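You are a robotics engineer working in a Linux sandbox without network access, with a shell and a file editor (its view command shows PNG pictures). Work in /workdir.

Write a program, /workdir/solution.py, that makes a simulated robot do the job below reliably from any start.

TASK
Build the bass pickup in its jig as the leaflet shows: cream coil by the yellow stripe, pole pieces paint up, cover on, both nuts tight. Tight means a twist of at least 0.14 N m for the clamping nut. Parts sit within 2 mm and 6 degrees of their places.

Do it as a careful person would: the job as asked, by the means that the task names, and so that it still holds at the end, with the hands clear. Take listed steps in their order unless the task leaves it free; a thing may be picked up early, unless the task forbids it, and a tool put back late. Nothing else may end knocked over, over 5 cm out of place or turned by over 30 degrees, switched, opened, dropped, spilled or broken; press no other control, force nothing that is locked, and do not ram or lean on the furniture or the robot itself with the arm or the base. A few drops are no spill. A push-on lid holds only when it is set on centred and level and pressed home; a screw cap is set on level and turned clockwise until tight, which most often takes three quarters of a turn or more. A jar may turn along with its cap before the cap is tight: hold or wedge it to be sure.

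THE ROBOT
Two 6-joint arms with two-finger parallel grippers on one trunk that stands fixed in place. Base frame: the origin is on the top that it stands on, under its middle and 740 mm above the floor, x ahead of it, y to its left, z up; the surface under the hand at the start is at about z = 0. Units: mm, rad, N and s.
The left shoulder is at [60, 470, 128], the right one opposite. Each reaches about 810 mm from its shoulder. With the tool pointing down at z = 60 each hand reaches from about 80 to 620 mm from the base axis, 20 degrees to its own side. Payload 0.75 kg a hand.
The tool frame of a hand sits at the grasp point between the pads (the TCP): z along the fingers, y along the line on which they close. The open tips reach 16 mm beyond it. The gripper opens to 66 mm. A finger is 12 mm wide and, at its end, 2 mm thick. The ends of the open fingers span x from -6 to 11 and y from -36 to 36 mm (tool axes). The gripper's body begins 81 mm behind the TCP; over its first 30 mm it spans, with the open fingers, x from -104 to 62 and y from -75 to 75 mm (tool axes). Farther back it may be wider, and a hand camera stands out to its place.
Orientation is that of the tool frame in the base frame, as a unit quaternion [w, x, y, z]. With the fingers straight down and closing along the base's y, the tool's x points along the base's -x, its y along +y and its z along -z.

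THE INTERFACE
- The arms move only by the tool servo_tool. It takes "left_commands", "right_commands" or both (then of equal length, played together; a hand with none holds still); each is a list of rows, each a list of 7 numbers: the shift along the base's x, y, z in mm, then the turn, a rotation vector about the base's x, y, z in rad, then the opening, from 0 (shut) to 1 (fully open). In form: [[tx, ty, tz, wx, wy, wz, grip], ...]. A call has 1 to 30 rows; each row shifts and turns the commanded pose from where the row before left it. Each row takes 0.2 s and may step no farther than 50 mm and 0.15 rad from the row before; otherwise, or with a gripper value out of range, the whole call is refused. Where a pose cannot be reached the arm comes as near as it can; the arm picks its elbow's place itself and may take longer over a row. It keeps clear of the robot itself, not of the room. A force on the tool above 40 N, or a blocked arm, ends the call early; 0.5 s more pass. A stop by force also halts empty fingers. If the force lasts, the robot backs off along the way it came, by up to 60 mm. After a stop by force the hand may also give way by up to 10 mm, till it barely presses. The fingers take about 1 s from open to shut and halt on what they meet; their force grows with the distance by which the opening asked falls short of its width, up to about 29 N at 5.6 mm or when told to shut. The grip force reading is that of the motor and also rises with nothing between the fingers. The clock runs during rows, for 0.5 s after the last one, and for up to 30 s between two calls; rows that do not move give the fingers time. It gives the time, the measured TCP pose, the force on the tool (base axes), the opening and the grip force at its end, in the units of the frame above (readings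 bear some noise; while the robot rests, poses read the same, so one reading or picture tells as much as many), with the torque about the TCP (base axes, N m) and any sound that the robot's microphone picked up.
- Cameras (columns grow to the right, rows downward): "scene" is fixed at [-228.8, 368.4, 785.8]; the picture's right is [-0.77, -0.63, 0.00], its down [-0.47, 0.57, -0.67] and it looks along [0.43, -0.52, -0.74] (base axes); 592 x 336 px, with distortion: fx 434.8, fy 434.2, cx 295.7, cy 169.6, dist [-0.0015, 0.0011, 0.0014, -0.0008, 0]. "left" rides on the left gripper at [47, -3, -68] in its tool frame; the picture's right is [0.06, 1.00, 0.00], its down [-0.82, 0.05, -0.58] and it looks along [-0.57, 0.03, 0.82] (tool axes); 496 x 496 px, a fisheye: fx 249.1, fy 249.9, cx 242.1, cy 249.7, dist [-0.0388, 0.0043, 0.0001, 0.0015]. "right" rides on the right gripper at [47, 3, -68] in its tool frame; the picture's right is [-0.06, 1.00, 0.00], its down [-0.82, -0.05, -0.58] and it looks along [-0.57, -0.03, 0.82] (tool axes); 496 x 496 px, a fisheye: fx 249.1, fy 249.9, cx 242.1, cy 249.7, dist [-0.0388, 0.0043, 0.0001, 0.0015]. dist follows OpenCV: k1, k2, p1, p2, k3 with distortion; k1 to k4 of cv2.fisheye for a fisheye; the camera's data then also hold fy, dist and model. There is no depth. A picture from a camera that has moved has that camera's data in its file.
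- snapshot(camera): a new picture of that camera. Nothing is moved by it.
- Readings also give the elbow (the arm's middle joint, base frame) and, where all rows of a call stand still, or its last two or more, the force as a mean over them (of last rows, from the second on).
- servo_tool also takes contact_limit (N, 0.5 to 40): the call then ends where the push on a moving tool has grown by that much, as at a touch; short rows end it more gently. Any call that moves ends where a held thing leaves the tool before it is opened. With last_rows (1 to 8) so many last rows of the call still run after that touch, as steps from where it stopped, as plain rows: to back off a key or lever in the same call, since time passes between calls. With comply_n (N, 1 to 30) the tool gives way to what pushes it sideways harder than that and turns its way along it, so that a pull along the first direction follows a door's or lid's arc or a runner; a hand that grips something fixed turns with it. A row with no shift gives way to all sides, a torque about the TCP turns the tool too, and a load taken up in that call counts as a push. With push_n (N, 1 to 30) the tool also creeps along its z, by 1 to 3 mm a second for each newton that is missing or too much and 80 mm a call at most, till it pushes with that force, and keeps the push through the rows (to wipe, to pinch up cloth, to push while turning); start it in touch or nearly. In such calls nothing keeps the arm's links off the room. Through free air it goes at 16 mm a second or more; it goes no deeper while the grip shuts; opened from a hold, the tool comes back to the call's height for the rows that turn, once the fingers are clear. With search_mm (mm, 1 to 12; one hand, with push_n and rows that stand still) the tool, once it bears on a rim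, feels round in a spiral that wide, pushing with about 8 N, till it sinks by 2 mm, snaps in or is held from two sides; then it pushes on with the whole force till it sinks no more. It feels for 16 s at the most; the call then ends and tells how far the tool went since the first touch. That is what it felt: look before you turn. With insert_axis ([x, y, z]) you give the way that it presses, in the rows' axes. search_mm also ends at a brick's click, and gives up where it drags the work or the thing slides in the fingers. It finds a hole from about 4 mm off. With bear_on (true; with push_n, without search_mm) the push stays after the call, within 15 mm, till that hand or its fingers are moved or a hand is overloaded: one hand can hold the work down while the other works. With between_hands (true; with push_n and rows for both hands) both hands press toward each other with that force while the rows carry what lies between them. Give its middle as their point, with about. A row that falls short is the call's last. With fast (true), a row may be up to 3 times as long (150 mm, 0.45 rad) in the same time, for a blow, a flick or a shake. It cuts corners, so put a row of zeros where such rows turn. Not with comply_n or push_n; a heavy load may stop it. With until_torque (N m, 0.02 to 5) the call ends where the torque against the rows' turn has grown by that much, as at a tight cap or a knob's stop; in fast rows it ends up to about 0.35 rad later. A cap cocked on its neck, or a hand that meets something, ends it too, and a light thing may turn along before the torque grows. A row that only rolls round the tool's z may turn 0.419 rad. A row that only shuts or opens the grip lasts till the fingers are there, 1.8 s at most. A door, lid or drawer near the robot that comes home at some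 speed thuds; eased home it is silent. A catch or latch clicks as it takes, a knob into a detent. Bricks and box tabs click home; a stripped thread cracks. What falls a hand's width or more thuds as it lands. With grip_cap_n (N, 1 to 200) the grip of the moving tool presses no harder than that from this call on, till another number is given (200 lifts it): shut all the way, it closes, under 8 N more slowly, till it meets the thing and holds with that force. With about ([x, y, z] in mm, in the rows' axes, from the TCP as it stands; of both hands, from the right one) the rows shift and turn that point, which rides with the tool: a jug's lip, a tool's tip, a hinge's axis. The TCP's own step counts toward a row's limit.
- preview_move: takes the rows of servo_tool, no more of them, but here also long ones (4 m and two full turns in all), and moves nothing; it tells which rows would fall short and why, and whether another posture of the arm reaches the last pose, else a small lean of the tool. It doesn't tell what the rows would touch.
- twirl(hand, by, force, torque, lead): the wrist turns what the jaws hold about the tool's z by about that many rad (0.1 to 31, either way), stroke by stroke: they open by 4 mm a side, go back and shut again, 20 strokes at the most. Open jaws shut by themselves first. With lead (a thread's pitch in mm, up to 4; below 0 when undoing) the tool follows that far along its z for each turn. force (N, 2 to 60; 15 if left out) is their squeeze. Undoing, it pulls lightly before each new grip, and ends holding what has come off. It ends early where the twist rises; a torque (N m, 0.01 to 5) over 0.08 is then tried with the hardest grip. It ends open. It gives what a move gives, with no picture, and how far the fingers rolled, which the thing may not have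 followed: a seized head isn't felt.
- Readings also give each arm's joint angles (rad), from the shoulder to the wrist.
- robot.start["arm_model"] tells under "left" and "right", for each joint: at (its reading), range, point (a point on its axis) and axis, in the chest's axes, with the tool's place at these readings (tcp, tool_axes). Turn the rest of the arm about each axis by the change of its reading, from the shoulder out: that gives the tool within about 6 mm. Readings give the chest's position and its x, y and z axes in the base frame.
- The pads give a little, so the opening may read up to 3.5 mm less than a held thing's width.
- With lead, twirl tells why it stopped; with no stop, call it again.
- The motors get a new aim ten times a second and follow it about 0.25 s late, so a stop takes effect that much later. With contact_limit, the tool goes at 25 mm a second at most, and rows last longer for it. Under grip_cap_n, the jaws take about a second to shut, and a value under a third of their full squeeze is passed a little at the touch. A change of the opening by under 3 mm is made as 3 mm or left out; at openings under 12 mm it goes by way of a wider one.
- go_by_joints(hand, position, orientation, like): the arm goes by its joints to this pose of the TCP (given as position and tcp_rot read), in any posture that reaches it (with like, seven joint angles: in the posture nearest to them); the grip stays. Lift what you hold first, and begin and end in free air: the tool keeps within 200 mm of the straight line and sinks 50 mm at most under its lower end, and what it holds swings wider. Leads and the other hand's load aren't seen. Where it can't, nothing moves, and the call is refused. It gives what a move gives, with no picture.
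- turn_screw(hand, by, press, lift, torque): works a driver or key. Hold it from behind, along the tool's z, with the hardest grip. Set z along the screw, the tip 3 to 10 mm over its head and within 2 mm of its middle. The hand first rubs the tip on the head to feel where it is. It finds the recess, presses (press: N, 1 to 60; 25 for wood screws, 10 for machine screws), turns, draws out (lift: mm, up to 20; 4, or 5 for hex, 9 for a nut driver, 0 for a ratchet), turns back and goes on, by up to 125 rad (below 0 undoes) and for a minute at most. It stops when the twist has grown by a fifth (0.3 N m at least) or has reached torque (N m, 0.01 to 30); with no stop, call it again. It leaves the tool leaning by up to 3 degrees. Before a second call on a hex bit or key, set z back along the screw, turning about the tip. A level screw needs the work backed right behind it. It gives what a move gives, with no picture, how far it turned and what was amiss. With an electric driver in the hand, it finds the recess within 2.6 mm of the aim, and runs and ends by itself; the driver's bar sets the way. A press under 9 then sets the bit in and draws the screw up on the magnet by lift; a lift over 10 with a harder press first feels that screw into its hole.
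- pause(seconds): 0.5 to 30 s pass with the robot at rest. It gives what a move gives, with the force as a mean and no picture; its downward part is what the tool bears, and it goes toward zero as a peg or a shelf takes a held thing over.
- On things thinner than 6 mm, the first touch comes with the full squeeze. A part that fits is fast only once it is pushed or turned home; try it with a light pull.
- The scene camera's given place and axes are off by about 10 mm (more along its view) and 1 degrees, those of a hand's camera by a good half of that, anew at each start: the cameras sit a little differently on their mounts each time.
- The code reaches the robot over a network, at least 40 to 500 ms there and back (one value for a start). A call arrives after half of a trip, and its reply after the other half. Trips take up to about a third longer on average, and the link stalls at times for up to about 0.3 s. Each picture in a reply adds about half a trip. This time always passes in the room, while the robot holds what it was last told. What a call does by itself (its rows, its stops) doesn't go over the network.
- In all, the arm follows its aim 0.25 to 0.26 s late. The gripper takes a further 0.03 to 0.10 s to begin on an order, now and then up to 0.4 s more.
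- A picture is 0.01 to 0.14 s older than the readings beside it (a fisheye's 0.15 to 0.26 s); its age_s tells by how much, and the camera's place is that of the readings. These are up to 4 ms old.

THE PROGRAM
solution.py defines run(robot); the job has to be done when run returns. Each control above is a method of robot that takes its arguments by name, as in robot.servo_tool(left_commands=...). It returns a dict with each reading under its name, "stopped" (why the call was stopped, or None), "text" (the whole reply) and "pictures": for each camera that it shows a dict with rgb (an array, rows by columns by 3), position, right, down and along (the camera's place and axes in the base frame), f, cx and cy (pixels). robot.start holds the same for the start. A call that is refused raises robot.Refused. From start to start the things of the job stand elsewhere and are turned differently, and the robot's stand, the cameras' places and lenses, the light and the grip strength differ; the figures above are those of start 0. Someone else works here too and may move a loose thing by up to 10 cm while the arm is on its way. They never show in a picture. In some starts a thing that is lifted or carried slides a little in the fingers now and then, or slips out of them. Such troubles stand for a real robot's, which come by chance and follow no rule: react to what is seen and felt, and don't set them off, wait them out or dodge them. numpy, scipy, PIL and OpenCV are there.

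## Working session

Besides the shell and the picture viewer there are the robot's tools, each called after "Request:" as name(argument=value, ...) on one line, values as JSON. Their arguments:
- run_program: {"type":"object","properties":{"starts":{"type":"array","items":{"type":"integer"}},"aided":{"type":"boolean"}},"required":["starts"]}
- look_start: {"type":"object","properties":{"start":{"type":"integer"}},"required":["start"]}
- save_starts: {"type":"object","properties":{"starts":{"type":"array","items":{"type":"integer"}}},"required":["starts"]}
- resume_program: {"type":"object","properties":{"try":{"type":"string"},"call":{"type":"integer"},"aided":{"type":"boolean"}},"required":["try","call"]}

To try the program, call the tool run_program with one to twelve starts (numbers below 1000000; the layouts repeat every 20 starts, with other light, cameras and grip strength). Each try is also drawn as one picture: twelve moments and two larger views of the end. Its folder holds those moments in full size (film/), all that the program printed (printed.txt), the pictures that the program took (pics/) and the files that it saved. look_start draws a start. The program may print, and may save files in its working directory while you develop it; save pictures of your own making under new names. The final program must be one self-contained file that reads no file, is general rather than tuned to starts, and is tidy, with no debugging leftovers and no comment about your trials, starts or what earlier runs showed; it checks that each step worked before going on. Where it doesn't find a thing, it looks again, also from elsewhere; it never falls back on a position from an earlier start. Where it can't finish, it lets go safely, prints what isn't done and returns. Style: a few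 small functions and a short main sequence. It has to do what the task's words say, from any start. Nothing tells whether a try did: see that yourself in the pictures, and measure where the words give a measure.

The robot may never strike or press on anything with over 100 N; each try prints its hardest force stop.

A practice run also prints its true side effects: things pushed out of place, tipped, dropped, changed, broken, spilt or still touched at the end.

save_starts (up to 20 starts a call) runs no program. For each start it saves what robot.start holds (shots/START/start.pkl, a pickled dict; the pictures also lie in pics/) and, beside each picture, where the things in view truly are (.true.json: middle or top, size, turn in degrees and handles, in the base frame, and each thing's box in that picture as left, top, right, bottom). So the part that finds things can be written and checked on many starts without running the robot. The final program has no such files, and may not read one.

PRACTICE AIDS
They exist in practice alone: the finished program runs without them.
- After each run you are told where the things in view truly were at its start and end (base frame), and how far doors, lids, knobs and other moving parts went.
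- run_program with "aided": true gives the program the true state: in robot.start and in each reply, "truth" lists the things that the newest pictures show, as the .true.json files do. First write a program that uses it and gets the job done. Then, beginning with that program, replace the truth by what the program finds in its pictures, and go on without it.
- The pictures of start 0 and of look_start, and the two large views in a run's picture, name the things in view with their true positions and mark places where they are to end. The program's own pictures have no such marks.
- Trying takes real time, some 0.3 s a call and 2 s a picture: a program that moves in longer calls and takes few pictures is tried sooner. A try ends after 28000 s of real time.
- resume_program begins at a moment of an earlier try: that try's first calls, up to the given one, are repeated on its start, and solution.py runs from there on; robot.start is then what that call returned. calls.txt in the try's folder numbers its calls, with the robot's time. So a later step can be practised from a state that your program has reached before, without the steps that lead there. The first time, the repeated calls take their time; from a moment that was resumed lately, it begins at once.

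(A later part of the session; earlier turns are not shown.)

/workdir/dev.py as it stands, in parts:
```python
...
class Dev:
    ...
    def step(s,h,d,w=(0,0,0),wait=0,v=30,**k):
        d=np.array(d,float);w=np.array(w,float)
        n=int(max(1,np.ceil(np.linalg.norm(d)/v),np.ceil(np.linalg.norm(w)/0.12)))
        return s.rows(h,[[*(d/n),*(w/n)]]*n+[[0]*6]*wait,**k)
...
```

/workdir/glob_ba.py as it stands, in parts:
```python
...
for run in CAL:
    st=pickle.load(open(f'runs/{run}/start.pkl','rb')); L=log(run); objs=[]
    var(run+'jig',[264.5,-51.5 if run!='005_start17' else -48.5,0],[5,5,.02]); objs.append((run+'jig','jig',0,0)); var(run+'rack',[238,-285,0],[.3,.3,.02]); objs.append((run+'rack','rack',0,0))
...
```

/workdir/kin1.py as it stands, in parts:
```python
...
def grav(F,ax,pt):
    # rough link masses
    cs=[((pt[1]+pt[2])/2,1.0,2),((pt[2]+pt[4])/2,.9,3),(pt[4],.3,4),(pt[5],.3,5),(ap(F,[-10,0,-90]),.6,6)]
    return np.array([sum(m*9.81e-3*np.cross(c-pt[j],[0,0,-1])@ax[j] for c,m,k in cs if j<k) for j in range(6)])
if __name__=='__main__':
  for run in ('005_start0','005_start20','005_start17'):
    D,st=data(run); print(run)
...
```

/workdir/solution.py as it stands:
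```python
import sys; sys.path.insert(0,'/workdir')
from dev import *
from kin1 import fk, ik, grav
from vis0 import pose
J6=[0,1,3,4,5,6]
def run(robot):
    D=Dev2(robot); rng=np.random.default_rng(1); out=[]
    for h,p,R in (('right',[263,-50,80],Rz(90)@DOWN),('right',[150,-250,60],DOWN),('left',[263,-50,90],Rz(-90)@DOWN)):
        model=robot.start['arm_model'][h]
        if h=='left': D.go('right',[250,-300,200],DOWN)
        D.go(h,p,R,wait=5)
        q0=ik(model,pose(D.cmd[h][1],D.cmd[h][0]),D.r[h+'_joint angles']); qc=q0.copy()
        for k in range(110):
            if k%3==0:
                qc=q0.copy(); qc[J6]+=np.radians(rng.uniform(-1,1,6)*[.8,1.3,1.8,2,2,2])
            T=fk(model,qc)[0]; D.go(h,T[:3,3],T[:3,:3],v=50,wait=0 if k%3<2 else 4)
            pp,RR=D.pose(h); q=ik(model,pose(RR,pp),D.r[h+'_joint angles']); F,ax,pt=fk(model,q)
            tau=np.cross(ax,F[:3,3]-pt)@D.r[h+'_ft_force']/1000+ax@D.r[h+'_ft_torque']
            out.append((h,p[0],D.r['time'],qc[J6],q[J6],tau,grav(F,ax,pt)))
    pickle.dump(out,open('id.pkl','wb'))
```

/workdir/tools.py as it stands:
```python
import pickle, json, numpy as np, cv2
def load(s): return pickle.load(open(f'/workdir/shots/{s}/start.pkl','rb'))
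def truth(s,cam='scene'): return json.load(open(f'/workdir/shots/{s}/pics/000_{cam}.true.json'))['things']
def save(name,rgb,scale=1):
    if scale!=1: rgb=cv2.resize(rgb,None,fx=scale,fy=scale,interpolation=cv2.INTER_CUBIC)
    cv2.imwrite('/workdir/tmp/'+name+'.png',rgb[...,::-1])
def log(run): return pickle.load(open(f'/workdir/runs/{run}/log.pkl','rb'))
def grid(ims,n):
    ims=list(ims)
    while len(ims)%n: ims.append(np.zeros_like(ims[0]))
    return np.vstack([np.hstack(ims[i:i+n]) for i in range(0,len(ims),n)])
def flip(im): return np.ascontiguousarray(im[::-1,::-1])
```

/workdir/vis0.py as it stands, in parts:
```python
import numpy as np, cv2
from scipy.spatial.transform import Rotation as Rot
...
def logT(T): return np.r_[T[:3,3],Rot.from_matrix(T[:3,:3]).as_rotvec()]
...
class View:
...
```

View /workdir/tmp/a.png

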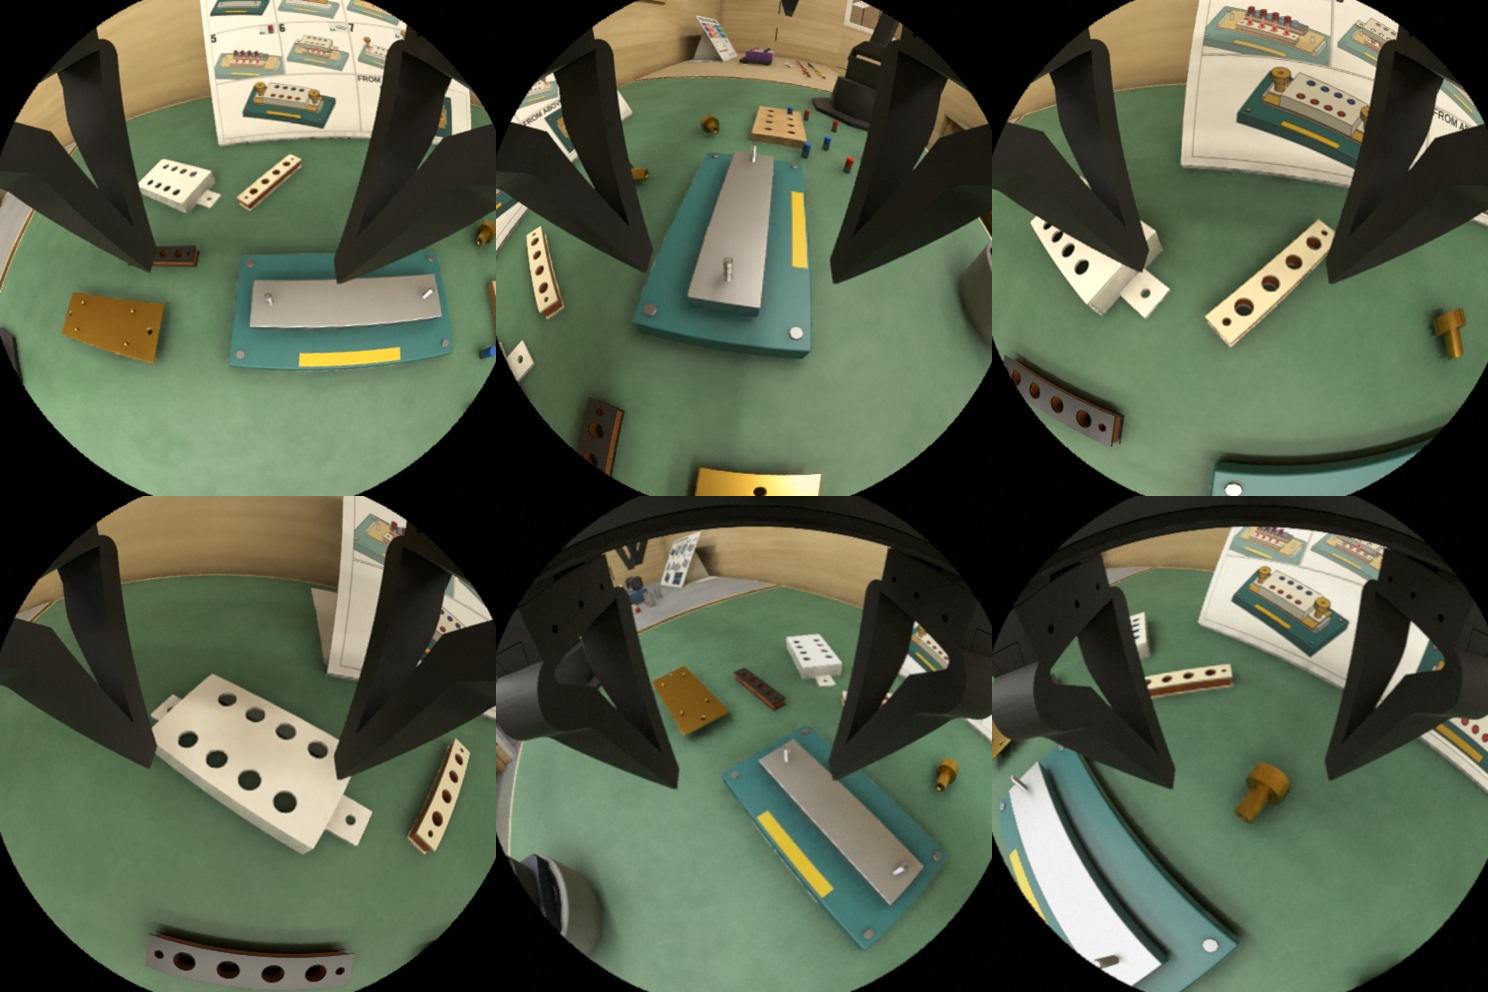

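```bash
cd /workdir; export OMP_NUM_THREADS=1; cat > t.py <<'E'
from kin1 import *
L=log('005_start0'); e=L[10]
print({k:v for k,v in e['r'].items() if k.startswith('left')}); print({k:v for k,v in e['pic'].items() if k!='rgb'})
st=load(0); print(st['arm_model']['left']); print(st.keys())
for run in ('006_start0','006_start7'):
    D=pickle.load(open(f'runs/{run}/id.pkl','rb'))
    for k in range(3):
        d=D[110*k:110*k+110]; gap=np.array([x[3]-x[4] for x in d]); tau=np.array([x[5] for x in d])
        out=[]
        for j in range(6):
            A=np.stack([gap[:,j],np.ones(110)],1); c=np.linalg.lstsq(A,tau[:,j],rcond=None)[0]; out.append((round(c[0],1),round(np.degrees(-c[1]/c[0]),2),round((A@c-tau[:,j]).std(),2)))
        print(run,k,[tuple(map(float,o)) for o in out])
E
python t.py
```

```text
{'left_position': [234.3, -11.5, 88.3], 'left_tcp_rot': [-0.078, 0.252, 0.96, -0.098], 'left_ft_force': [7.2, -16.7, -0.1], 'left_mean force': [7.25, -16.34, 0.69], 'left_ft_torque': [0.31, 0.1, -0.06], 'left_gripper_width': 66.0, 'left_finger_force': 0.0, 'left_joint angles': [1.129, 0.553, 0.0, 1.255, 0.257, 1.293, 0.548], 'left_elbow': [148.9, 282.1, 351.9], "left joints allow a turn about the tool's z of": [3.491, -2.443]}
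{'position': array([205.9,  19.6, 160.2]), 'right': array([ 0.42,  0.88, -0.22]), 'down': array([ 0.84, -0.28,  0.46]), 'along': array([ 0.35, -0.38, -0.86]), 'f': 249.1, 'cx': 242.1, 'cy': 249.7, 'fy': 249.9, 'dist': array([-0.04,  0.  ,  0.  ,  0.  ]), 'model': 'fisheye', 'age_s': 0.236}
{'at': [0.92834, 0.42289, 0.0, 0.98524, 0.0007, 1.74725, 0.92712], 'range': [[-3.05433, 3.05433], [-1.81514, 1.22173], [0.0, 0.0], [0.03491, 3.10669], [-3.05433, 3.05433], [-1.8326, 2.19911], [-3.05433, 3.05433]], 'point': [[60.0, 470.0, -48.0], [60.0, 470.0, 0.0], [60.0, 470.0, 0.0], [166.3, 327.9, 249.2], [284.6, 169.9, 281.5], [343.7, 90.9, 297.7], [342.8, 92.1, 193.0]], 'axis': [[0.0, 0.0, -1.0], [0.8006, 0.5992, 0.0], [0.0, 0.0, 0.0], [0.8006, 0.5992, 0.0], [-0.5913, 0.79, -0.1618], [0.8006, 0.5991, -0.0008], [0.0089, -0.0107, 0.9999]], 'slides': [False, False, False, False, False, False, False], 'tcp': [342.0, 93.1, 98.0], 'tool_axes': [[-1.0, 0.0004, 0.0081], [0.0005, 0.9999, 0.0107], [-0.0081, 0.0107, -0.9999]]}
dict_keys(['stopped', 'text', 'time', 'left_position', 'left_tcp_rot', 'left_ft_force', 'left_ft_torque', 'left_gripper_width', 'left_finger_force', 'left_joint angles', 'left_elbow', 'right_position', 'right_tcp_rot', 'right_ft_force', 'right_ft_torque', 'right_gripper_width', 'right_finger_force', 'right_joint angles', 'right_elbow', 'chest position', 'chest axes', 'pictures', 'arm_model'])
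006_start0 0 [(-60.5, 0.47, 0.23), (-39.2, -0.41, 1.07), (-351.1, -0.17, 1.27), (-13.7, -1.13, 0.12), (-141.3, -0.55, 1.28), (-1.9, 0.87, 0.03)]
006_start0 1 [(-37.8, -0.11, 0.17), (-34.9, 1.25, 0.65), (-295.9, -0.48, 0.9), (-6.4, 0.5, 0.16), (-39.5, -0.93, 1.0), (-3.9, -0.32, 0.05)]
006_start0 2 [(-69.8, 0.52, 0.3), (6.5, -0.63, 1.77), (-198.3, 0.13, 2.45), (-1.7, -1.52, 0.12), (32.7, -0.61, 2.29), (-3.8, 0.53, 0.02)]
006_start7 0 [(-57.1, 0.53, 0.27), (-35.9, 0.06, 1.0), (-143.4, -0.05, 1.85), (-8.8, -1.22, 0.14), (-78.9, -1.12, 1.34), (-2.8, 0.96, 0.03)]
006_start7 1 [(-25.2, -0.03, 0.19), (-31.4, 1.93, 0.66), (-276.4, -0.32, 1.01), (-14.9, 0.38, 0.17), (-34.6, -1.63, 1.0), (-1.3, 0.0, 0.05)]
006_start7 2 [(-27.1, 0.6, 0.28), (-14.1, 1.48, 1.97), (-124.9, 0.67, 2.84), (-20.4, -1.27, 0.11), (-40.4, -0.45, 2.33), (-4.2, 0.43, 0.03)]
```

```bash
mkdir -p /workdir/src && cd /workdir && cat > src/a_geometry.py <<'E'
import itertools

import cv2
import numpy as np

# ------------------------------------------------------------------ geometry

X, Y, Z = np.eye(3)


def unit(v):
    v = np.asarray(v, float)
    return v / (np.linalg.norm(v, axis=-1, keepdims=True) + 1e-12)


def pose(rotation=np.eye(3), place=(0, 0, 0)):
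    T = np.eye(4)
    T[:3, :3], T[:3, 3] = rotation, place
    return T


def shift(x=0.0, y=0.0, z=0.0):
    return pose(place=(x, y, z))


def turn(axis, degrees):
    return pose(cv2.Rodrigues(axis * np.radians(degrees))[0])


def inv(T):
    return pose(T[:3, :3].T, -T[:3, :3].T @ T[:3, 3])


def apply(T, points):
    return np.asarray(points, float) @ T[:3, :3].T + T[:3, 3]


def motion(step):
    """The pose for a shift (mm) and a rotation vector (rad)."""
    return pose(cv2.Rodrigues(np.array(step[3:], float))[0], step[:3])


def between(A, B):
    """The shift and rotation vector, in the outer frame, that take pose A to pose B."""
    return np.r_[B[:3, 3] - A[:3, 3], Rotation.from_matrix(B[:3, :3] @ A[:3, :3].T).as_rotvec()]


def axes_pose(axes, place):
    return pose(Rotation.from_matrix(np.transpose(axes)).as_matrix(), place)


def heading(v):
    return np.degrees(np.arctan2(v[1], v[0]))


DOWN = pose(np.diag([-1.0, 1.0, -1.0]))
E
sed -i 's/^import numpy as np$/import numpy as np\nfrom scipy.spatial.transform import Rotation/' src/a_geometry.py
cat > exp1.py <<'E'
import sys; sys.path.insert(0,'/workdir'); sys.path.insert(0,'/workdir/src')
from a_geometry import *
import pickle
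np.set_printoptions(precision=2,suppress=True,linewidth=200)
JOINTS=[0,1,3,4,5,6]
class Arm:
    def __init__(s,robot,hand):
        s.robot=robot; s.hand=hand; m=robot.start['arm_model'][hand]; c=np.array(robot.start['chest position'])
        s.axes=unit(np.array(m['axis'])[JOINTS]); s.points=np.array(m['point'])[JOINTS]+c; s.zero=np.array(m['at'])[JOINTS]
        s.tool=axes_pose(m['tool_axes'],m['tcp']+c); s.read(robot.start); s.cmd=s.T; s.grip=1
    def fk(s,q):
        T=np.eye(4); ax=[];pt=[]
        for a,p,x in zip(s.axes,s.points,q-s.zero):
            ax.append(T[:3,:3]@a); pt.append(apply(T,p)); R=cv2.Rodrigues(a*x)[0]; T=T@pose(R,p-R@p)
        T=T@s.tool; return T,np.vstack([np.cross(ax,T[:3,3]-pt).T,np.transpose(ax)])
    def ik(s,T,q):
        for _ in range(6):
            F,J=s.fk(q); q=q+np.linalg.solve(J,between(F,T))
        return q
    def read(s,r):
        s.r=r; h=s.hand; s.T=pose(Rotation.from_quat(np.roll(r[h+'_tcp_rot'],-1)).as_matrix(),r[h+'_position']); s.qr=np.array(r[h+'_joint angles'])[JOINTS]; s.q=s.ik(s.T,s.qr)
    def send(s,Ts,wait=0,**k):
        rows=[]
        for T in Ts:
            d=between(s.cmd,T); n=int(max(1,np.ceil(np.linalg.norm(d[:3])/40),np.ceil(np.linalg.norm(d[3:])/.14))); rows+=[[*map(float,d/n),s.grip]]*n; s.cmd=T
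        s.read(s.robot.servo_tool(**{s.hand+'_commands':rows+[[0]*6+[s.grip]]*wait},**k))
    def gap(s): return np.degrees(s.ik(s.cmd,s.q)-s.q)
    def joints(s,T):
        s.read(s.robot.go_by_joints(hand=s.hand,position=T[:3,3].tolist(),orientation=np.roll(Rotation.from_matrix(T[:3,:3]).as_quat(),1).tolist())); s.cmd=T
def run(robot):
    a=Arm(robot,'right'); T0=shift(150,-130,90)@DOWN
    def probe(tag):
        T=a.cmd; q=a.ik(T,a.q); out=[]
        for sg in (1,-1):
            a.send([a.fk(q-sg*np.radians([1.5,3,2,2,2,2]))[0]],2); a.send([a.fk(q-sg*np.radians([1.5,3,2,2,2,2])*k)[0] for k in (.8,.6,.4,.2,0)],4); out.append(a.gap())
        print(tag,'mid',(out[0]+out[1])/2,'half',(out[0]-out[1])/2)
    a.send([T0],4); probe('servo')
    t=a.r['time']; a.joints(T0); print(a.r['time']-t,a.gap(),a.r['text'][:300]); probe('joints')
    a.send([T0@turn(Z,90)],4); probe('yaw'); a.send([T0],4); probe('back')
    a.grip=0; a.send([shift(150,-130,50)@DOWN],6)
    a.send([shift(150,-130,50-5*k)@DOWN for k in range(1,13)],contact_limit=5); print(a.r['text']); print(a.gap())
    z=a.T[2,3]; a.cmd=a.T; a.send([shift(z=60)@a.cmd],4); probe('after contact')
    a.joints(shift(150,-130,50)@DOWN)
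    for k in range(10):
        a.send([shift(z=-8)@a.cmd],3); print(a.cmd[2,3],a.T[:3,3],a.r['right_mean force'],a.gap(),a.r['stopped'])
        if a.r['stopped']: break
    a.send([T0],4); probe('after press')
    print(np.degrees(a.q-a.qr))
E
cp exp1.py solution.py
```

```text
(no output)
```

Request:
run_program(starts=[1])

```text
start 1: the program ran to its end; ended at 70 s after 39 calls; force stops 1, the hardest at 56 N; side effects: none; picture: runs/007_start1/film.png
truly, at the start (base frame, mm): pickup baseplate middle [233.0, 185.0, 18.0], turned -90.0 degrees; pickup coil middle [315.0, 151.0, 6.0], turned 119.0 degrees; pole piece middle [125.0, -104.0, 10.0], turned -19.0 degrees; pole piece middle [76.0, -249.0, 10.0], turned 90.0 degrees; pole piece middle [109.0, -248.0, 10.0], turned 130.0 degrees; pole piece middle [254.0, -330.0, 14.0], turned -90.0 degrees; pickup coil middle [252.0, 338.0, 6.0], turned 152.0 degrees; pole piece middle [82.0, -173.0, 10.0], turned 87.0 degrees; pole piece middle [222.0, -330.0, 14.0], turned -90.0 degrees; pole piece middle [416.0, -167.0, 10.0], turned -14.0 degrees; pole piece middle [172.0, -212.0, 10.0], turned 78.0 degrees; pickup cover middle [402.0, 151.0, 10.0], turned -81.0 degrees; clamping nut middle [381.0, -65.0, 11.0], turned 66.0 degrees; clamping nut middle [314.0, -234.0, 11.0], turned -64.0 degrees; leaflet middle [590.0, 4.0, 133.0], turned -97.0 degrees
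truly, at the end (base frame, mm): pickup baseplate middle [233.0, 185.0, 18.0], turned -90.0 degrees; pickup coil middle [315.0, 151.0, 6.0], turned 119.0 degrees; pole piece middle [125.0, -104.0, 10.0], turned -19.0 degrees; pole piece middle [76.0, -249.0, 10.0], turned 90.0 degrees; pole piece middle [109.0, -248.0, 10.0], turned 130.0 degrees; pole piece middle [254.0, -330.0, 14.0], turned -90.0 degrees; pickup coil middle [252.0, 338.0, 6.0], turned 152.0 degrees; pole piece middle [82.0, -173.0, 10.0], turned 87.0 degrees; pole piece middle [222.0, -330.0, 14.0], turned -90.0 degrees; pole piece middle [416.0, -167.0, 10.0], turned -14.0 degrees; pole piece middle [172.0, -212.0, 10.0], turned 78.0 degrees; pickup cover middle [402.0, 151.0, 10.0], turned -81.0 degrees; clamping nut middle [381.0, -65.0, 11.0], turned 66.0 degrees; clamping nut middle [314.0, -234.0, 11.0], turned -64.0 degrees; leaflet middle [590.0, 4.0, 133.0], turned -97.0 degrees
2 -0.59 -0.01 -0.2  -0.03] time: 10.6
left_position: [277.1, 88.3, 277.9]
left_tcp_rot: [-0.002, 0.001, 1.0, 0.005]
left_ft_force: [-1.7, 3.0, -2.4]
left_ft_torque: [-0.1, 0.0, -0.01]
left_gripper_width: 65.9
left_finger_force: 0.0
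left_joint angles: [1.054, 0.33, 0.0, 0.953, -0.002, 1.871, 1.052]
left_elbow: [135.9, 336.0, 3
joints mid [-0.02 -1.24 -0.21  0.01 -0.15 -0.08] half [0.12 0.96 0.08 0.09 0.22 0.02]
yaw mid [-0.04 -1.1  -0.05  0.13 -0.24 -0.01] half [0.09 0.89 0.41 0.22 0.17 0.07]
back mid [ 0.   -1.06 -0.08  0.15 -0.25 -0.06] half [-0.05  0.99  0.14  0.01  0.17 -0.05]
time: 43.9
left_position: [277.1, 88.1, 277.7]
left_tcp_rot: [-0.002, 0.001, 1.0, 0.006]
left_ft_force: [-0.7, -0.9, -0.3]
left_ft_torque: [0.0, 0.01, -0.03]
left_gripper_width: 65.9
left_finger_force: 0.0
left_joint angles: [1.056, 0.332, 0.0, 0.951, -0.002, 1.873, 1.052]
left_elbow: [135.9, 336.0, 392.1]
right_position: [149.6, -131.4, 17.9]
right_tcp_rot: [0.0, -0.002, 1.0, -0.003]
right_ft_force: [-0.6, -1.7, -2.7]
right_ft_torque: [0.28, -0.1, 0.01]
right_gripper_width: 0.0
right_finger_force: 17.7
right_joint angles: [1.312, 0.209, 0.0, 2.054, 0.0, 0.885, 1.309]
right_elbow: [91.1, -353.0, 408.9]
right joints allow a turn about the tool's z of: [1.745, -4.363]
chest position: [0.0, -0.0, 128.0]
chest axes: [[1.0, 0.0, 0.0], [0.0, 1.0, 0.0], [0.0, 0.0, 1.0]]
stopped in row 9 (right hand): the force on the tool changed by as much as was asked; the commanded pose now lies on the row's line, as far along as the tool got
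[-0.06  3.72  1.31  0.12 -5.36  0.09]
after contact mid [ 0.04 -0.53  0.33  0.1  -0.6  -0.3 ] half [ 0.14  0.98  0.28 -0.05  0.26  0.22]
42.0 [ 149.1 -130.7   41.6] [0.37, 1.19, 4.49] [-0.21 -0.01 -0.08  0.21 -0.1  -0.33] None
34.0 [ 149.1 -131.3   33.1] [-0.68, 0.85, 4.68] [-0.14 -0.05 -0.14  0.11 -0.14 -0.2 ] None
26.0 [ 149.1 -130.8   25.3] [-0.26, 1.39, 4.29] [-0.14 -0.05 -0.1   0.07 -0.08 -0.19] None
18.0 [ 149.2 -130.3   17.8] [-0.37, 1.58, 6.59] [-0.15 -0.07  0.05  0.08 -0.21 -0.19] None
10.0 [ 149.  -130.3   17.8] [-3.04, -5.13, 28.82] [-0.19  1.14  0.2   0.11 -1.2  -0.26] None
2.0 [ 148.9 -130.6   17.9] [-4.45, -10.91, 40.51] [-0.16  2.36  0.36  0.03 -2.36 -0.3 ] stopped in row 3 (right hand): the force on the tool passed its limit at 56 N (the readings are from after the stop); the commanded pose is now the measured one
after press mid [-0.18  1.08  1.6   0.2  -2.69 -0.38] half [-0.13  1.04  0.16  0.18  0.21 -0.2 ]
[-0.06  0.01 -0.04  0.14 -0.05 -0.12]
```

```bash
cd /workdir; head -2 runs/007_start1/printed.txt | cut -c1-200; cat runs/007_start1/calls.txt | cut -c1-160 | head -12
```

```text
servo mid [-0.33  0.28 -0.32  0.7  -0.33 -0.57] half [0.07 0.86 0.4  0.19 0.15 0.05]
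0.7999999999999989 [-0.04 -0.52 -0.59 -0.01 -0.2  -0.03] time: 10.6
1 2.8 s servo_tool
2 3.9 s servo_tool
3 6.3 s servo_tool
4 7.5 s servo_tool
5 9.8 s servo_tool
6 10.6 s go_by_joints
7 11.8 s servo_tool
8 14.2 s servo_tool
9 15.3 s servo_tool
10 17.7 s servo_tool
11 21.4 s servo_tool
12 22.6 s servo_tool
```

```bash
cd /workdir && cat > exp2.py <<'E'
import sys; sys.path.insert(0,'/workdir'); sys.path.insert(0,'/workdir/src')
from exp1 import *
from kin1 import grav
import kin0
def run(robot):
    out=[]
    for h,P in (('right',[(120,-250,120,0),(250,-300,100,0),(263,-50,90,90),(230,20,90,90),(420,-300,100,0)]),('left',[(200,330,100,0),(230,185,90,-90),(263,-10,90,-90)])):
        a=Arm(robot,h); m=robot.start['arm_model'][h]
        a.send([shift(-60,0,0)@a.cmd]); a.joints(a.cmd)
        for x,y,z,w in P:
            T=shift(x,y,z)@turn(Z,w)@DOWN; a.send([T],3); q=a.ik(T,a.q); o=[]
            for sg in (1,-1):
                s=sg*np.radians([1.,3.5,2,2,2,2])
                a.send([a.fk(q-s)[0]],2); a.send([a.fk(q-s*k)[0] for k in (.8,.6,.4,.2,0)]); g0=a.gap(); a.send([],3); g1=a.gap(); a.send([],10); o.append((g0,g1,a.gap()))
            o=np.array(o); g=grav(*kin0.fk(m,np.insert(a.q,2,0)))
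            print(h[0],x,y,'g',g[1:3],'+',o[0,1],'-',o[1,1],'early',(o[0,0]-o[1,0]-o[0,1]+o[1,1])/2,'late',(o[0,2]-o[1,2]-o[0,1]+o[1,1])/2)
        a.send([shift(220,-330 if h=='right' else 330,220)@DOWN])
E
cp exp2.py solution.py
```

```text
(no output)
```

Request:
run_program(starts=[0,7])

```text
start 0: the program ran to its end; ended at 141 s after 78 calls; force stops 0; side effects: none; picture: runs/008_start0/film.png
truly, at the start (base frame, mm): pickup baseplate middle [233.0, 185.0, 18.0], turned -90.0 degrees; pickup coil middle [416.0, 22.0, 6.0], turned 140.0 degrees; pole piece middle [73.0, -230.0, 10.0], turned -43.0 degrees; pole piece middle [144.0, -315.0, 10.0], turned 14.0 degrees; pole piece middle [153.0, -176.0, 10.0], turned 116.0 degrees; pole piece middle [191.0, -347.0, 10.0], turned -127.0 degrees; pickup coil middle [317.0, 140.0, 6.0], turned 90.0 degrees; pole piece middle [173.0, -229.0, 10.0], turned 5.0 degrees; pole piece middle [222.0, -330.0, 14.0], turned -90.0 degrees; pole piece middle [205.0, -193.0, 10.0], turned 113.0 degrees; pole piece middle [114.0, -221.0, 10.0], turned 143.0 degrees; pickup cover middle [426.0, 152.0, 10.0], turned -117.0 degrees; clamping nut middle [379.0, -98.0, 11.0], turned -174.0 degrees; clamping nut middle [330.0, -231.0, 11.0], turned 122.0 degrees; leaflet middle [602.0, -106.0, 133.0], turned -90.0 degrees
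truly, at the end (base frame, mm): pickup baseplate middle [233.0, 185.0, 18.0], turned -90.0 degrees; pickup coil middle [416.0, 22.0, 6.0], turned 140.0 degrees; pole piece middle [73.0, -230.0, 10.0], turned -43.0 degrees; pole piece middle [144.0, -315.0, 10.0], turned 14.0 degrees; pole piece middle [153.0, -176.0, 10.0], turned 116.0 degrees; pole piece middle [191.0, -347.0, 10.0], turned -127.0 degrees; pickup coil middle [317.0, 140.0, 6.0], turned 90.0 degrees; pole piece middle [173.0, -229.0, 10.0], turned 5.0 degrees; pole piece middle [222.0, -330.0, 14.0], turned -90.0 degrees; pole piece middle [205.0, -193.0, 10.0], turned 113.0 degrees; pole piece middle [114.0, -221.0, 10.0], turned 143.0 degrees; pickup cover middle [426.0, 152.0, 10.0], turned -117.0 degrees; clamping nut middle [379.0, -98.0, 11.0], turned -174.0 degrees; clamping nut middle [330.0, -231.0, 11.0], turned 122.0 degrees
r 120 -250 g [3.31 4.44] + [-0.13  0.36 -0.19  0.14  0.22  0.05] - [ 0.07 -1.26 -0.68 -0.04 -0.09  0.08] early [-0.    0.12  0.12  0.23  0.06 -0.14] late [ 0.05 -0.01 -0.11 -0.02 -0.01  0.  ]
r 250 -300 g [4.11 4.28] + [ 0.03  0.27 -0.17  0.08  0.15 -0.  ] - [ 0.05 -1.43 -0.64 -0.21 -0.37  0.03] early [ 0.11  0.11  0.06 -0.06  0.03  0.08] late [-0.03 -0.08 -0.03  0.01 -0.13 -0.03]
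r 263 -50 g [9.39 4.57] + [-0.01 -0.12 -0.17  0.15  0.36 -0.06] - [-0.03 -2.41 -0.95 -0.21  0.03 -0.2 ] early [ 0.09  0.09  0.03 -0.01  0.    0.09] late [ 0.01 -0.04 -0.11 -0.02 -0.09  0.01]
r 230 20 g [10.64  4.73] + [ 0.08  0.04 -0.58  0.05  0.38 -0.09] - [-0.12 -2.62 -1.01  0.03  0.03 -0.21] early [-0.01  0.05  0.13  0.15  0.13 -0.03] late [-0.03 -0.06 -0.11  0.02  0.1  -0.08]
r 420 -300 g [7.7  4.43] + [ 0.18  0.15 -0.3   0.05  0.25  0.16] - [-0.03 -1.86 -1.2  -0.1   0.19 -0.1 ] early [ 0.06  0.06  0.03 -0.03  0.11  0.13] late [-0.   -0.01 -0.2  -0.05  0.1   0.02]
l 200 330 g [2.61 4.37] + [ 0.08  0.21 -0.03  0.18  0.3  -0.11] - [-0.33 -1.16 -0.7   0.08 -0.17 -0.25] early [0.02 0.03 0.1  0.   0.04 0.02] late [-0.13 -0.03 -0.11  0.09 -0.03 -0.17]
l 230 185 g [6.14 4.24] + [-0.04 -0.16  0.14  0.35  0.3  -0.2 ] - [-0.07 -1.91 -0.59  0.05 -0.12 -0.26] early [ 0.02 -0.02  0.2   0.09 -0.08 -0.02] late [-0.01 -0.11 -0.05 -0.   -0.08 -0.01]
l 263 -10 g [10.75  4.75] + [ 0.14 -0.89  0.98  0.24 -0.44  0.26] - [-0.14 -3.02  0.08 -0.04 -0.77 -0.37] early [ 0.03  0.02  0.15 -0.03 -0.1   0.04] late [-0.03 -0.01 -0.19  0.01  0.08 -0.03]

start 7: the program ran to its end; ended at 154 s after 78 calls; force stops 0; side effects: none; picture: runs/008_start7/film.png
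truly, at the start (base frame, mm): pickup baseplate middle [283.0, 235.0, 18.0], turned -90.0 degrees; pickup coil middle [381.0, 165.0, 6.0], turned 162.0 degrees; pole piece middle [362.0, -178.0, 10.0], turned -61.0 degrees; pole piece middle [272.0, -250.0, 14.0], turned -90.0 degrees; pole piece middle [304.0, -220.0, 14.0], turned -90.0 degrees; pole piece middle [365.0, -352.0, 10.0], turned -14.0 degrees; pickup coil middle [436.0, 353.0, 6.0], turned 170.0 degrees; pole piece middle [342.0, -125.0, 10.0], turned -4.0 degrees; pole piece middle [272.0, -280.0, 14.0], turned -90.0 degrees; pole piece middle [304.0, -190.0, 14.0], turned -90.0 degrees; pole piece middle [304.0, -250.0, 14.0], turned -90.0 degrees; pickup cover middle [487.0, 208.0, 10.0], turned -94.0 degrees; clamping nut middle [395.0, -126.0, 11.0], turned 42.0 degrees; clamping nut middle [462.0, -223.0, 11.0], turned -155.0 degrees; leaflet middle [649.0, -71.0, 133.0], turned -87.0 degrees
truly, at the end (base frame, mm): pickup baseplate middle [283.0, 235.0, 18.0], turned -90.0 degrees; pickup coil middle [381.0, 165.0, 6.0], turned 162.0 degrees; pole piece middle [362.0, -178.0, 10.0], turned -61.0 degrees; pole piece middle [272.0, -250.0, 14.0], turned -90.0 degrees; pole piece middle [304.0, -220.0, 14.0], turned -90.0 degrees; pole piece middle [365.0, -352.0, 10.0], turned -14.0 degrees; pickup coil middle [436.0, 353.0, 6.0], turned 170.0 degrees; pole piece middle [342.0, -125.0, 10.0], turned -4.0 degrees; pole piece middle [272.0, -280.0, 14.0], turned -90.0 degrees; pole piece middle [304.0, -190.0, 14.0], turned -90.0 degrees; pole piece middle [304.0, -250.0, 14.0], turned -90.0 degrees; pickup cover middle [487.0, 208.0, 10.0], turned -94.0 degrees; clamping nut middle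 [395.0, -126.0, 11.0], turned 42.0 degrees; clamping nut middle [462.0, -223.0, 11.0], turned -155.0 degrees
r 120 -250 g [3.3  4.45] + [0.1  0.24 0.11 0.11 0.15 0.06] - [-0.25 -1.28 -0.63  0.01 -0.35 -0.26] early [ 0.18  0.05  0.1  -0.05  0.02  0.25] late [ 0.05 -0.08 -0.1  -0.07 -0.01  0.07]
r 250 -300 g [4.1  4.28] + [ 0.33  0.3   0.06 -0.11 -0.12  0.38] - [-0.31 -1.31 -0.74 -0.05 -0.39 -0.51] early [-0.    0.03  0.1   0.08  0.03 -0.04] late [-0.04 -0.12 -0.05  0.01 -0.07 -0.05]
r 263 -50 g [9.41 4.58] + [ 0.13 -0.29 -0.12  0.15  0.12  0.16] - [-0.05 -2.5  -0.64 -0.24 -0.3   0.02] early [ 0.03  0.19 -0.04  0.12  0.17  0.07] late [-0.01 -0.   -0.22  0.02  0.1   0.02]
r 230 20 g [10.67  4.75] + [ 0.23 -0.02 -0.26  0.16  0.08  0.12] - [ 0.1  -2.76 -0.27 -0.11 -0.35  0.12] early [ 0.08  0.19 -0.02  0.03  0.14 -0.01] late [-0.03 -0.09 -0.03  0.03 -0.08 -0.07]
r 420 -300 g [7.73 4.44] + [ 0.39 -0.28  0.04  0.    0.25  0.39] - [-0.1  -2.08 -0.79 -0.04 -0.15 -0.2 ] early [0.04 0.07 0.07 0.02 0.04 0.03] late [-0.   -0.05 -0.13 -0.02 -0.    0.07]
l 200 330 g [2.56 4.39] + [-0.02  0.41 -0.05  0.27  0.04  0.1 ] - [ 0.08 -0.62 -0.7  -0.09 -0.37  0.  ] early [0.05 0.03 0.09 0.   0.2  0.05] late [-0.05 -0.06 -0.07 -0.   -0.03 -0.05]
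l 230 185 g [6.15 4.25] + [ 0.3  -0.06 -0.04 -0.03  0.46  0.4 ] - [ 0.04 -1.83 -0.38 -0.22 -0.46  0.15] early [ 0.13  0.05  0.08 -0.03 -0.    0.18] late [-0.   -0.08 -0.09  0.   -0.07  0.04]
l 263 -10 g [10.74  4.75] + [ 0.08 -0.26 -0.06  0.17  0.13  0.21] - [-0.06 -2.94 -0.05 -0.02 -0.71  0.03] early [0.04 0.06 0.06 0.01 0.07 0.03] late [ 0.01 -0.06 -0.13 -0.06  0.02 -0.02]
```

```bash
cd /workdir; export OMP_NUM_THREADS=1; cat > t.py <<'E'
from kin1 import *
np.set_printoptions(precision=3)
for run in ('005_start0','005_start17'):
  st=pickle.load(open(f'runs/{run}/start.pkl','rb')); L=log(run)
  for h in ('left','right'):
    E=[e for e in L if e['h']==h]; model=st['arm_model'][h]
    M=exp(np.mean([logT(inv(tcp(e))@View(e['pic']).T) for e in E],0))
    A=[];B=[];C=[]
    for e in E:
        T=View(e['pic']).T@inv(M); q=ik(model,T,e['r'][h+'_joint angles']); A.append(deg(logT(inv(T)@tcp(e)))); B.append(np.degrees(q-e['r'][h+'_joint angles']))
        C.append(deg(logT(inv(tcp(e))@fk(model,e['r'][h+'_joint angles'])[0])))
    print(h,'cam-tcp',np.std(A,0),'cam-q',np.std(B,0),np.mean(B,0),'tcp-q',np.std(C,0),deg(logT(M)))
print(repr(E[3]['pic']['right'].tolist()),E[3]['pic']['position'].tolist())
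E
python t.py
```

```text
left cam-tcp [0.215 0.153 0.145 0.046 0.049 0.042] cam-q [0.037 0.045 0.    0.06  0.03  0.045 0.043] [ 0.005  0.017  0.    -0.053  0.006  0.015 -0.   ] tcp-q [0.257 0.268 0.329 0.056 0.061 0.066] [ 46.946  -2.951 -68.445 -28.064 -26.431  83.632]
right cam-tcp [0.171 0.175 0.103 0.053 0.043 0.037] cam-q [0.042 0.04  0.    0.058 0.041 0.046 0.046] [-0.021 -0.002  0.     0.004 -0.    -0.035 -0.022] tcp-q [0.231 0.301 0.324 0.072 0.062 0.047] [ 46.988   2.834 -68.867 -26.846 -28.523  90.212]
left cam-tcp [0.177 0.252 0.163 0.077 0.065 0.048] cam-q [0.034 0.06  0.    0.088 0.062 0.065 0.033] [ 0.015  0.026  0.    -0.04  -0.008  0.069  0.007] tcp-q [0.209 0.245 0.318 0.063 0.058 0.054] [ 47.128  -2.856 -68.374 -28.073 -26.361  83.615]
right cam-tcp [0.194 0.177 0.152 0.061 0.083 0.048] cam-q [0.045 0.044 0.    0.056 0.055 0.063 0.044] [-0.026 -0.025  0.     0.019  0.058 -0.043 -0.058] tcp-q [0.253 0.249 0.275 0.076 0.072 0.075] [ 47.032   2.791 -68.901 -26.914 -28.467  90.2  ]
[0.0564, 0.9984, 0.0082] [280.6, -249.1, 241.7]
```

```bash
cd /workdir && cat > t.py <<'E'
from tools import *
np.set_printoptions(precision=0,suppress=True,linewidth=200)
for s in range(20):
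    T={}
    for cam in ('scene','left','right'):
        for t in truth(s,cam): T[(t['name'],tuple(t['centre']))]=t
    T=list(T.values()); lf=[t for t in T if t['name']=='leaflet']
    out=[]
    if lf:
        c=np.array(lf[0]['centre'][:2]); a=np.radians(lf[0]['yaw']); u=np.array([np.cos(a),np.sin(a)]); n=np.array([-u[1],u[0]])
        D=[(np.hypot(max(0,-(np.array(t['centre'][:2])-c)@n-96),max(0,abs((np.array(t['centre'][:2])-c)@u)-210)),t['name'][-5:]) for t in T if t['name'].split()[0] in('pickup','pole','clamping')]
        out.append([(int(d),n) for d,n in sorted(D)[:2]])
    P=[t for t in T if t['name'].split()[0] in('pickup','pole','clamping')]
    for c in ((0,0),(60,470),(60,-470)):
        d,t=min(((np.hypot(t['centre'][0]-c[0],t['centre'][1]-c[1]),t) for t in P),key=lambda x:x[0]); out.append((int(d),t['name'][-5:]))
    Q=np.array([t['centre'][:2] for t in P if t['name'][:2]!='pi' and t['centre'][2]!=14]); d=np.linalg.norm(Q[:,None]-Q[None],axis=-1)+np.eye(len(Q))*999
    print(s,len(P),out,int(d.min()),{t['name'] for t in T}-{'leaflet','pickup coil','pickup cover','pickup baseplate','pole piece','clamping nut'},load(s)['left_position'],load(s)['right_position'])
E
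python t.py
```

```text
0 14 [[(90, ' coil'), (93, 'cover')], (233, 'piece'), (333, 'plate'), (176, 'piece')] 41 set() [342.0, 93.1, 226.1] [300.8, -187.0, 254.5]
1 14 [[(55, 'piece'), (103, 'g nut')], (162, 'piece'), (232, ' coil'), (214, 'piece')] 33 set() [277.2, 88.0, 277.3] [367.7, -199.8, 227.3]
2 11 [[(58, 'g nut'), (85, 'g nut')], (121, 'piece'), (246, 'plate'), (145, 'piece')] 43 set() [343.9, 238.9, 261.6] [286.3, -48.8, 269.9]
3 11 [[(48, 'g nut'), (80, ' coil')], (202, 'plate'), (228, ' coil'), (148, 'piece')] 43 set() [396.4, 469.3, 274.7] [309.0, -387.7, 279.3]
4 14 [[(63, 'g nut'), (126, 'g nut')], (235, 'piece'), (323, 'plate'), (236, 'piece')] 37 set() [321.2, 151.8, 269.7] [329.1, -131.2, 227.0]
5 14 [[(85, 'g nut'), (108, 'g nut')], (102, 'piece'), (170, ' coil'), (180, 'piece')] 36 set() [333.5, 120.1, 268.6] [406.3, -276.5, 227.7]
6 14 [[(67, 'g nut'), (112, 'g nut')], (239, 'piece'), (245, ' coil'), (150, 'piece')] 45 set() [284.9, 57.1, 276.4] [314.8, -163.6, 261.1]
7 14 [[(92, 'cover'), (98, 'g nut')], (358, 'piece'), (323, 'plate'), (284, 'piece')] 53 set() [330.9, 125.5, 226.3] [337.4, -107.8, 226.4]
8 14 [[(98, 'cover'), (106, ' coil')], (228, 'piece'), (323, 'plate'), (249, 'piece')] 42 set() [328.7, 132.6, 226.4] [331.4, -125.6, 226.8]
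9 14 [[(54, 'g nut'), (94, 'cover')], (94, ' coil'), (169, ' coil'), (211, 'piece')] 54 set() [310.3, 171.9, 268.1] [343.1, -87.9, 225.9]
10 13 [[(51, 'g nut'), (67, 'g nut')], (88, 'piece'), (185, ' coil'), (146, 'piece')] 42 set() [347.1, 72.9, 225.4] [381.2, -241.1, 227.2]
11 14 [[(72, 'cover'), (105, ' coil')], (199, 'piece'), (323, 'plate'), (186, 'piece')] 50 set() [367.0, 201.1, 226.8] [316.5, -159.8, 227.2]
12 13 [[(105, 'g nut'), (115, 'cover')], (213, 'piece'), (323, 'plate'), (242, 'piece')] 48 set() [322.0, 148.5, 226.8] [324.3, -142.0, 227.2]
13 14 [[(63, 'g nut'), (75, ' coil')], (75, 'piece'), (256, ' coil'), (159, 'piece')] 72 set() [344.1, 85.3, 257.0] [361.8, -210.3, 226.9]
14 14 [[(58, 'g nut'), (117, 'g nut')], (71, 'piece'), (222, 'plate'), (271, 'piece')] 59 set() [289.8, 302.4, 322.1] [289.7, -8.2, 225.6]
15 14 [[(91, ' coil'), (124, 'g nut')], (121, 'piece'), (246, 'plate'), (176, 'piece')] 48 set() [332.1, 123.9, 227.2] [327.8, -133.7, 260.4]
16 12 [[(95, 'g nut'), (101, ' coil')], (177, 'piece'), (291, 'plate'), (210, 'piece')] 39 set() [324.5, 142.1, 227.1] [354.6, -222.1, 228.0]
17 14 [[(106, 'cover'), (134, 'g nut')], (196, 'piece'), (164, ' coil'), (166, 'piece')] 46 set() [346.4, 75.9, 225.7] [316.4, -159.1, 227.3]
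18 13 [[(57, 'piece'), (62, 'g nut')], (145, 'piece'), (157, ' coil'), (141, 'piece')] 47 set() [347.6, 233.6, 250.3] [336.5, -110.9, 226.9]
19 14 [[(71, 'piece'), (112, 'g nut')], (132, 'piece'), (323, 'plate'), (157, 'piece')] 29 set() [361.6, 210.8, 227.2] [329.6, -131.3, 227.0]
```

```bash
cd /workdir && cat > src/b_arm.py <<'E'


# ---------------------------------------------------------------------- arms

JOINTS = [0, 1, 3, 4, 5, 6]
FULL_OPENING = 66.0
# How far (degrees) a joint's command has to lead it to move it backward or forward.
SLACK = np.radians([[-0.12, -0.17, -0.70, -0.10, -0.25, -0.10], [0.12, 0.60, -0.10, 0.10, 0.20, 0.10]])
SHOULDER_SLACK_PER_MM = np.radians([-0.005, -0.0015])


class Trouble(Exception):
    """A step did not work out."""


class Arm:
    """One arm: its kinematics, their calibration, and moves that allow for the joints' friction."""

    def __init__(self, robot, hand):
        self.robot, self.hand = robot, hand
        model, chest = robot.start["arm_model"][hand], np.array(robot.start["chest position"])
        self.axes = unit(np.array(model["axis"])[JOINTS])
        self.points = np.array(model["point"])[JOINTS] + chest
        self.zero, self.range = np.array(model["at"])[JOINTS], np.array(model["range"])[JOINTS]
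        self.flange = axes_pose(model["tool_axes"], model["tcp"] + chest)
        self.side = np.sign(self.points[0, 1])
        self.errors = np.zeros(13)  # six joint offsets, the shoulder's sag, the camera's mount
        self.slack = SLACK.copy()
        self.opening, self.held = FULL_OPENING, None
        self.read(robot.start)
        self.command = self.chain(self.q)[0]
        self.nominal_mount = inv(self.command) @ camera_pose(robot.start["pictures"][hand])

    def chain(self, q):
        """The tool pose, its Jacobian and the joints' places at these joint angles."""
        T, axes, points = np.eye(4), [], []
        for axis, point, angle in zip(self.axes, self.points, q - self.zero):
            axes.append(T[:3, :3] @ axis)
            points.append(apply(T, point))
            rotation = cv2.Rodrigues(axis * angle)[0]
            T = T @ pose(rotation, point - rotation @ point)
        T = T @ self.flange
        return T, np.vstack([np.cross(axes, T[:3, 3] - points).T, np.transpose(axes)]), np.array(points)

    def reach(self, q):
        return np.linalg.norm(self.chain(q)[2][4, :2] - self.points[0, :2])

    def true_pose(self, q, errors=None):
        errors = self.errors if errors is None else errors
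        sag = np.eye(6)[1] * errors[6] * (self.reach(q) - 450) / 200
        return self.chain(q + errors[:6] + sag)[0]

    def mount(self, errors=None):
        return motion((self.errors if errors is None else errors)[7:]) @ self.nominal_mount

    @property
    def tool(self):
        return self.true_pose(self.q)

    def solve(self, T, q):
        """The joint readings, near q, that truly put the tool at T; None if there are none."""
        for _ in range(25):
            miss = between(self.true_pose(q), T)
            if np.abs(miss * [1, 1, 1, 200, 200, 200]).max() < 0.02:
                inside = (q > self.range[:, 0] + 0.08) & (q < self.range[:, 1] - 0.08)
                return q if inside.all() and q[2] > 0.3 and q[4] > 0.25 else None
            step = np.linalg.lstsq(self.chain(q + self.errors[:6])[1], miss, rcond=None)[0]
            q = q + step * min(1, 0.5 / np.abs(step).max())
        return None

    def posture(self, T):
        """The joint readings of the usual elbow-up posture for T, or None."""
        wrist = apply(T, [0, 0, -200]) - self.points[0]
        bearing = np.arctan2(wrist[1], wrist[0])
        now = self.chain(self.zero)[2][4] - self.points[0]
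        q = np.array([self.zero[0] + self.axes[0, 2] * (bearing - np.arctan2(now[1], now[0])), 0.4, 1.3, 0, 1.4, 0])
        roll = between(self.chain(q)[0], T)[3:] @ self.chain(q)[1][3:, 5]
        for q[5] in (roll, roll - np.sign(roll) * 2 * np.pi):
            found = self.solve(T, q.copy())
            if found is not None:
                return found
        return None

    def read(self, reply):
        """Take the joint angles that agree best with a reply's joint and pose readings."""
        hand = self.hand
        seen = pose(Rotation.from_quat(np.roll(reply[hand + "_tcp_rot"], -1)).as_matrix(), reply[hand + "_position"])
        q = np.array(reply[hand + "_joint angles"])[JOINTS]
        T, J, _ = self.chain(q)
        weight = 1 / np.array([0.1] * 3 + [0.001] * 3)
        self.q = q + np.linalg.lstsq(np.vstack([J * weight[:, None], np.eye(6) / 0.0007]),
                                     np.r_[between(T, seen) * weight, np.zeros(6)], rcond=None)[0]
        self.width, self.reply = reply[hand + "_gripper_width"], reply

    def gap(self):
        """How far each joint's command leads it."""
        T, J, _ = self.chain(self.q)
        gap = np.linalg.solve(J, between(T, self.command))
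        return gap + np.linalg.solve(J, between(self.chain(self.q + gap)[0], self.command))

    def leads(self, q):
        leads = self.slack.copy()
        leads[:, 1] += SHOULDER_SLACK_PER_MM * self.reach(q)
        return leads

    def anchor(self, T=None):
        """Set the robot's commanded pose to a known one."""
        T = self.chain(self.q + self.leads(self.q).mean(0))[0] if T is None else T
        quaternion = np.roll(Rotation.from_matrix(T[:3, :3]).as_quat(), 1)
        self.read(self.robot.go_by_joints(hand=self.hand, position=T[:3, 3].tolist(), orientation=quaternion.tolist()))
        self.command = T

    def send(self, commands, rest=2, **options):
        """Play commanded joint angles as rows. Gives why the robot stopped early, or None."""
        rows, grip = [], self.opening / FULL_OPENING
        for q in commands:
            T = self.chain(q)[0]
            step = between(self.command, T)
            count = int(np.ceil(max(np.linalg.norm(step[:3]) / 45, np.linalg.norm(step[3:]) / 0.14, 1e-6)))
            rows += [[*(step / count).tolist(), grip]] * count
            self.command = T
        rows += [[0.0] * 6 + [grip]] * rest
        for first in range(0, len(rows), 30):
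            self.read(self.robot.servo_tool(**{self.hand + "_commands": rows[first:first + 30]}, **options))
            short = [key for key in self.reply if "out of reach" in key]
            if self.reply["stopped"] or short:
                why = self.reply["stopped"] or short[0]
                self.anchor()
                return why
        return None

    def follow(self, path, rest=2, **options):
        """Move through joint angles, each joint led by as much as its friction takes."""
        q, gap, commands = self.q, self.gap(), []
        for goal in path:
            back, forward = self.leads(goal)
            lead = np.clip(np.clip(gap, back, forward) + (forward - back) * (goal - q) / np.radians(0.03), back, forward)
            if np.abs(lead - gap).max() > np.radians(0.3):
                commands.append(q + 0.85 * lead + 0.15 * gap)
            commands.append(goal + lead)
            q, gap = goal, lead
        return self.send(commands, rest, **options)

    def settle(self, T, within=0.3, tries=6):
        """Bring the tool to T through free air, learning the leads as it goes. Gives the miss (mm)."""
        for _ in range(tries):
            goal = self.solve(T, self.q)
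            if goal is None:
                raise Trouble("a pose is out of reach")
            miss = between(self.tool, T)
            if np.linalg.norm(miss[:3]) < within and np.linalg.norm(miss[3:]) < within * 0.02:
                break
            way = goal - self.q
            if self.follow([goal], rest=3):
                raise Trouble("the arm met something")
            for joint in np.nonzero(np.abs(way) > np.radians(0.03))[0]:
                self.slack[int(way[joint] > 0), joint] += 0.7 * np.clip((goal - self.q)[joint], -0.01, 0.01)
        return np.linalg.norm(between(self.tool, T)[:3])
E
cat > build.sh <<'E'
cd /workdir; cat src/[a-z]_*.py > lib.py
E
cat > src/c_vision.py <<'E'


def camera_pose(picture):
    return axes_pose([picture["right"], picture["down"], picture["along"]], picture["position"])
E
sh build.sh
cat > solution.py <<'E'
import sys; sys.path.insert(0,'/workdir')
from lib import *
np.set_printoptions(precision=2,suppress=True,linewidth=200)
def run(robot):
    rng=np.random.default_rng(0)
    a=Arm(robot,'right'); a.anchor()
    for x,y,z,w in [(150,-250,70,0),(263,-50,90,90),(240,20,90,60)]:
        T=shift(x,y,z)@turn(Z,w)@DOWN; q=a.posture(T); a.follow(np.linspace(a.q,q,8)[1:]); E=[]
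        for k in range(12):
            G=T@motion(rng.normal(size=6)*[1.5,1.5,1.5,.008,.008,.015]); e=[]
            for i in range(5): a.settle(G,.05,1); e.append(np.linalg.norm(between(a.tool,G)[:3]))
            E.append(e)
        print('mean',np.mean(E,0),'max',np.max(E,0),np.degrees(a.slack-SLACK).ravel())
        for rep in range(3):
            a.settle(T); e=[]
            for k in range(1,5):
                G=shift(z=-4*k)@T; a.settle(G,.05,1); e.append(between(G,a.tool)[:3])
            print('   ',*e)
E
```

```text
(no output)
```

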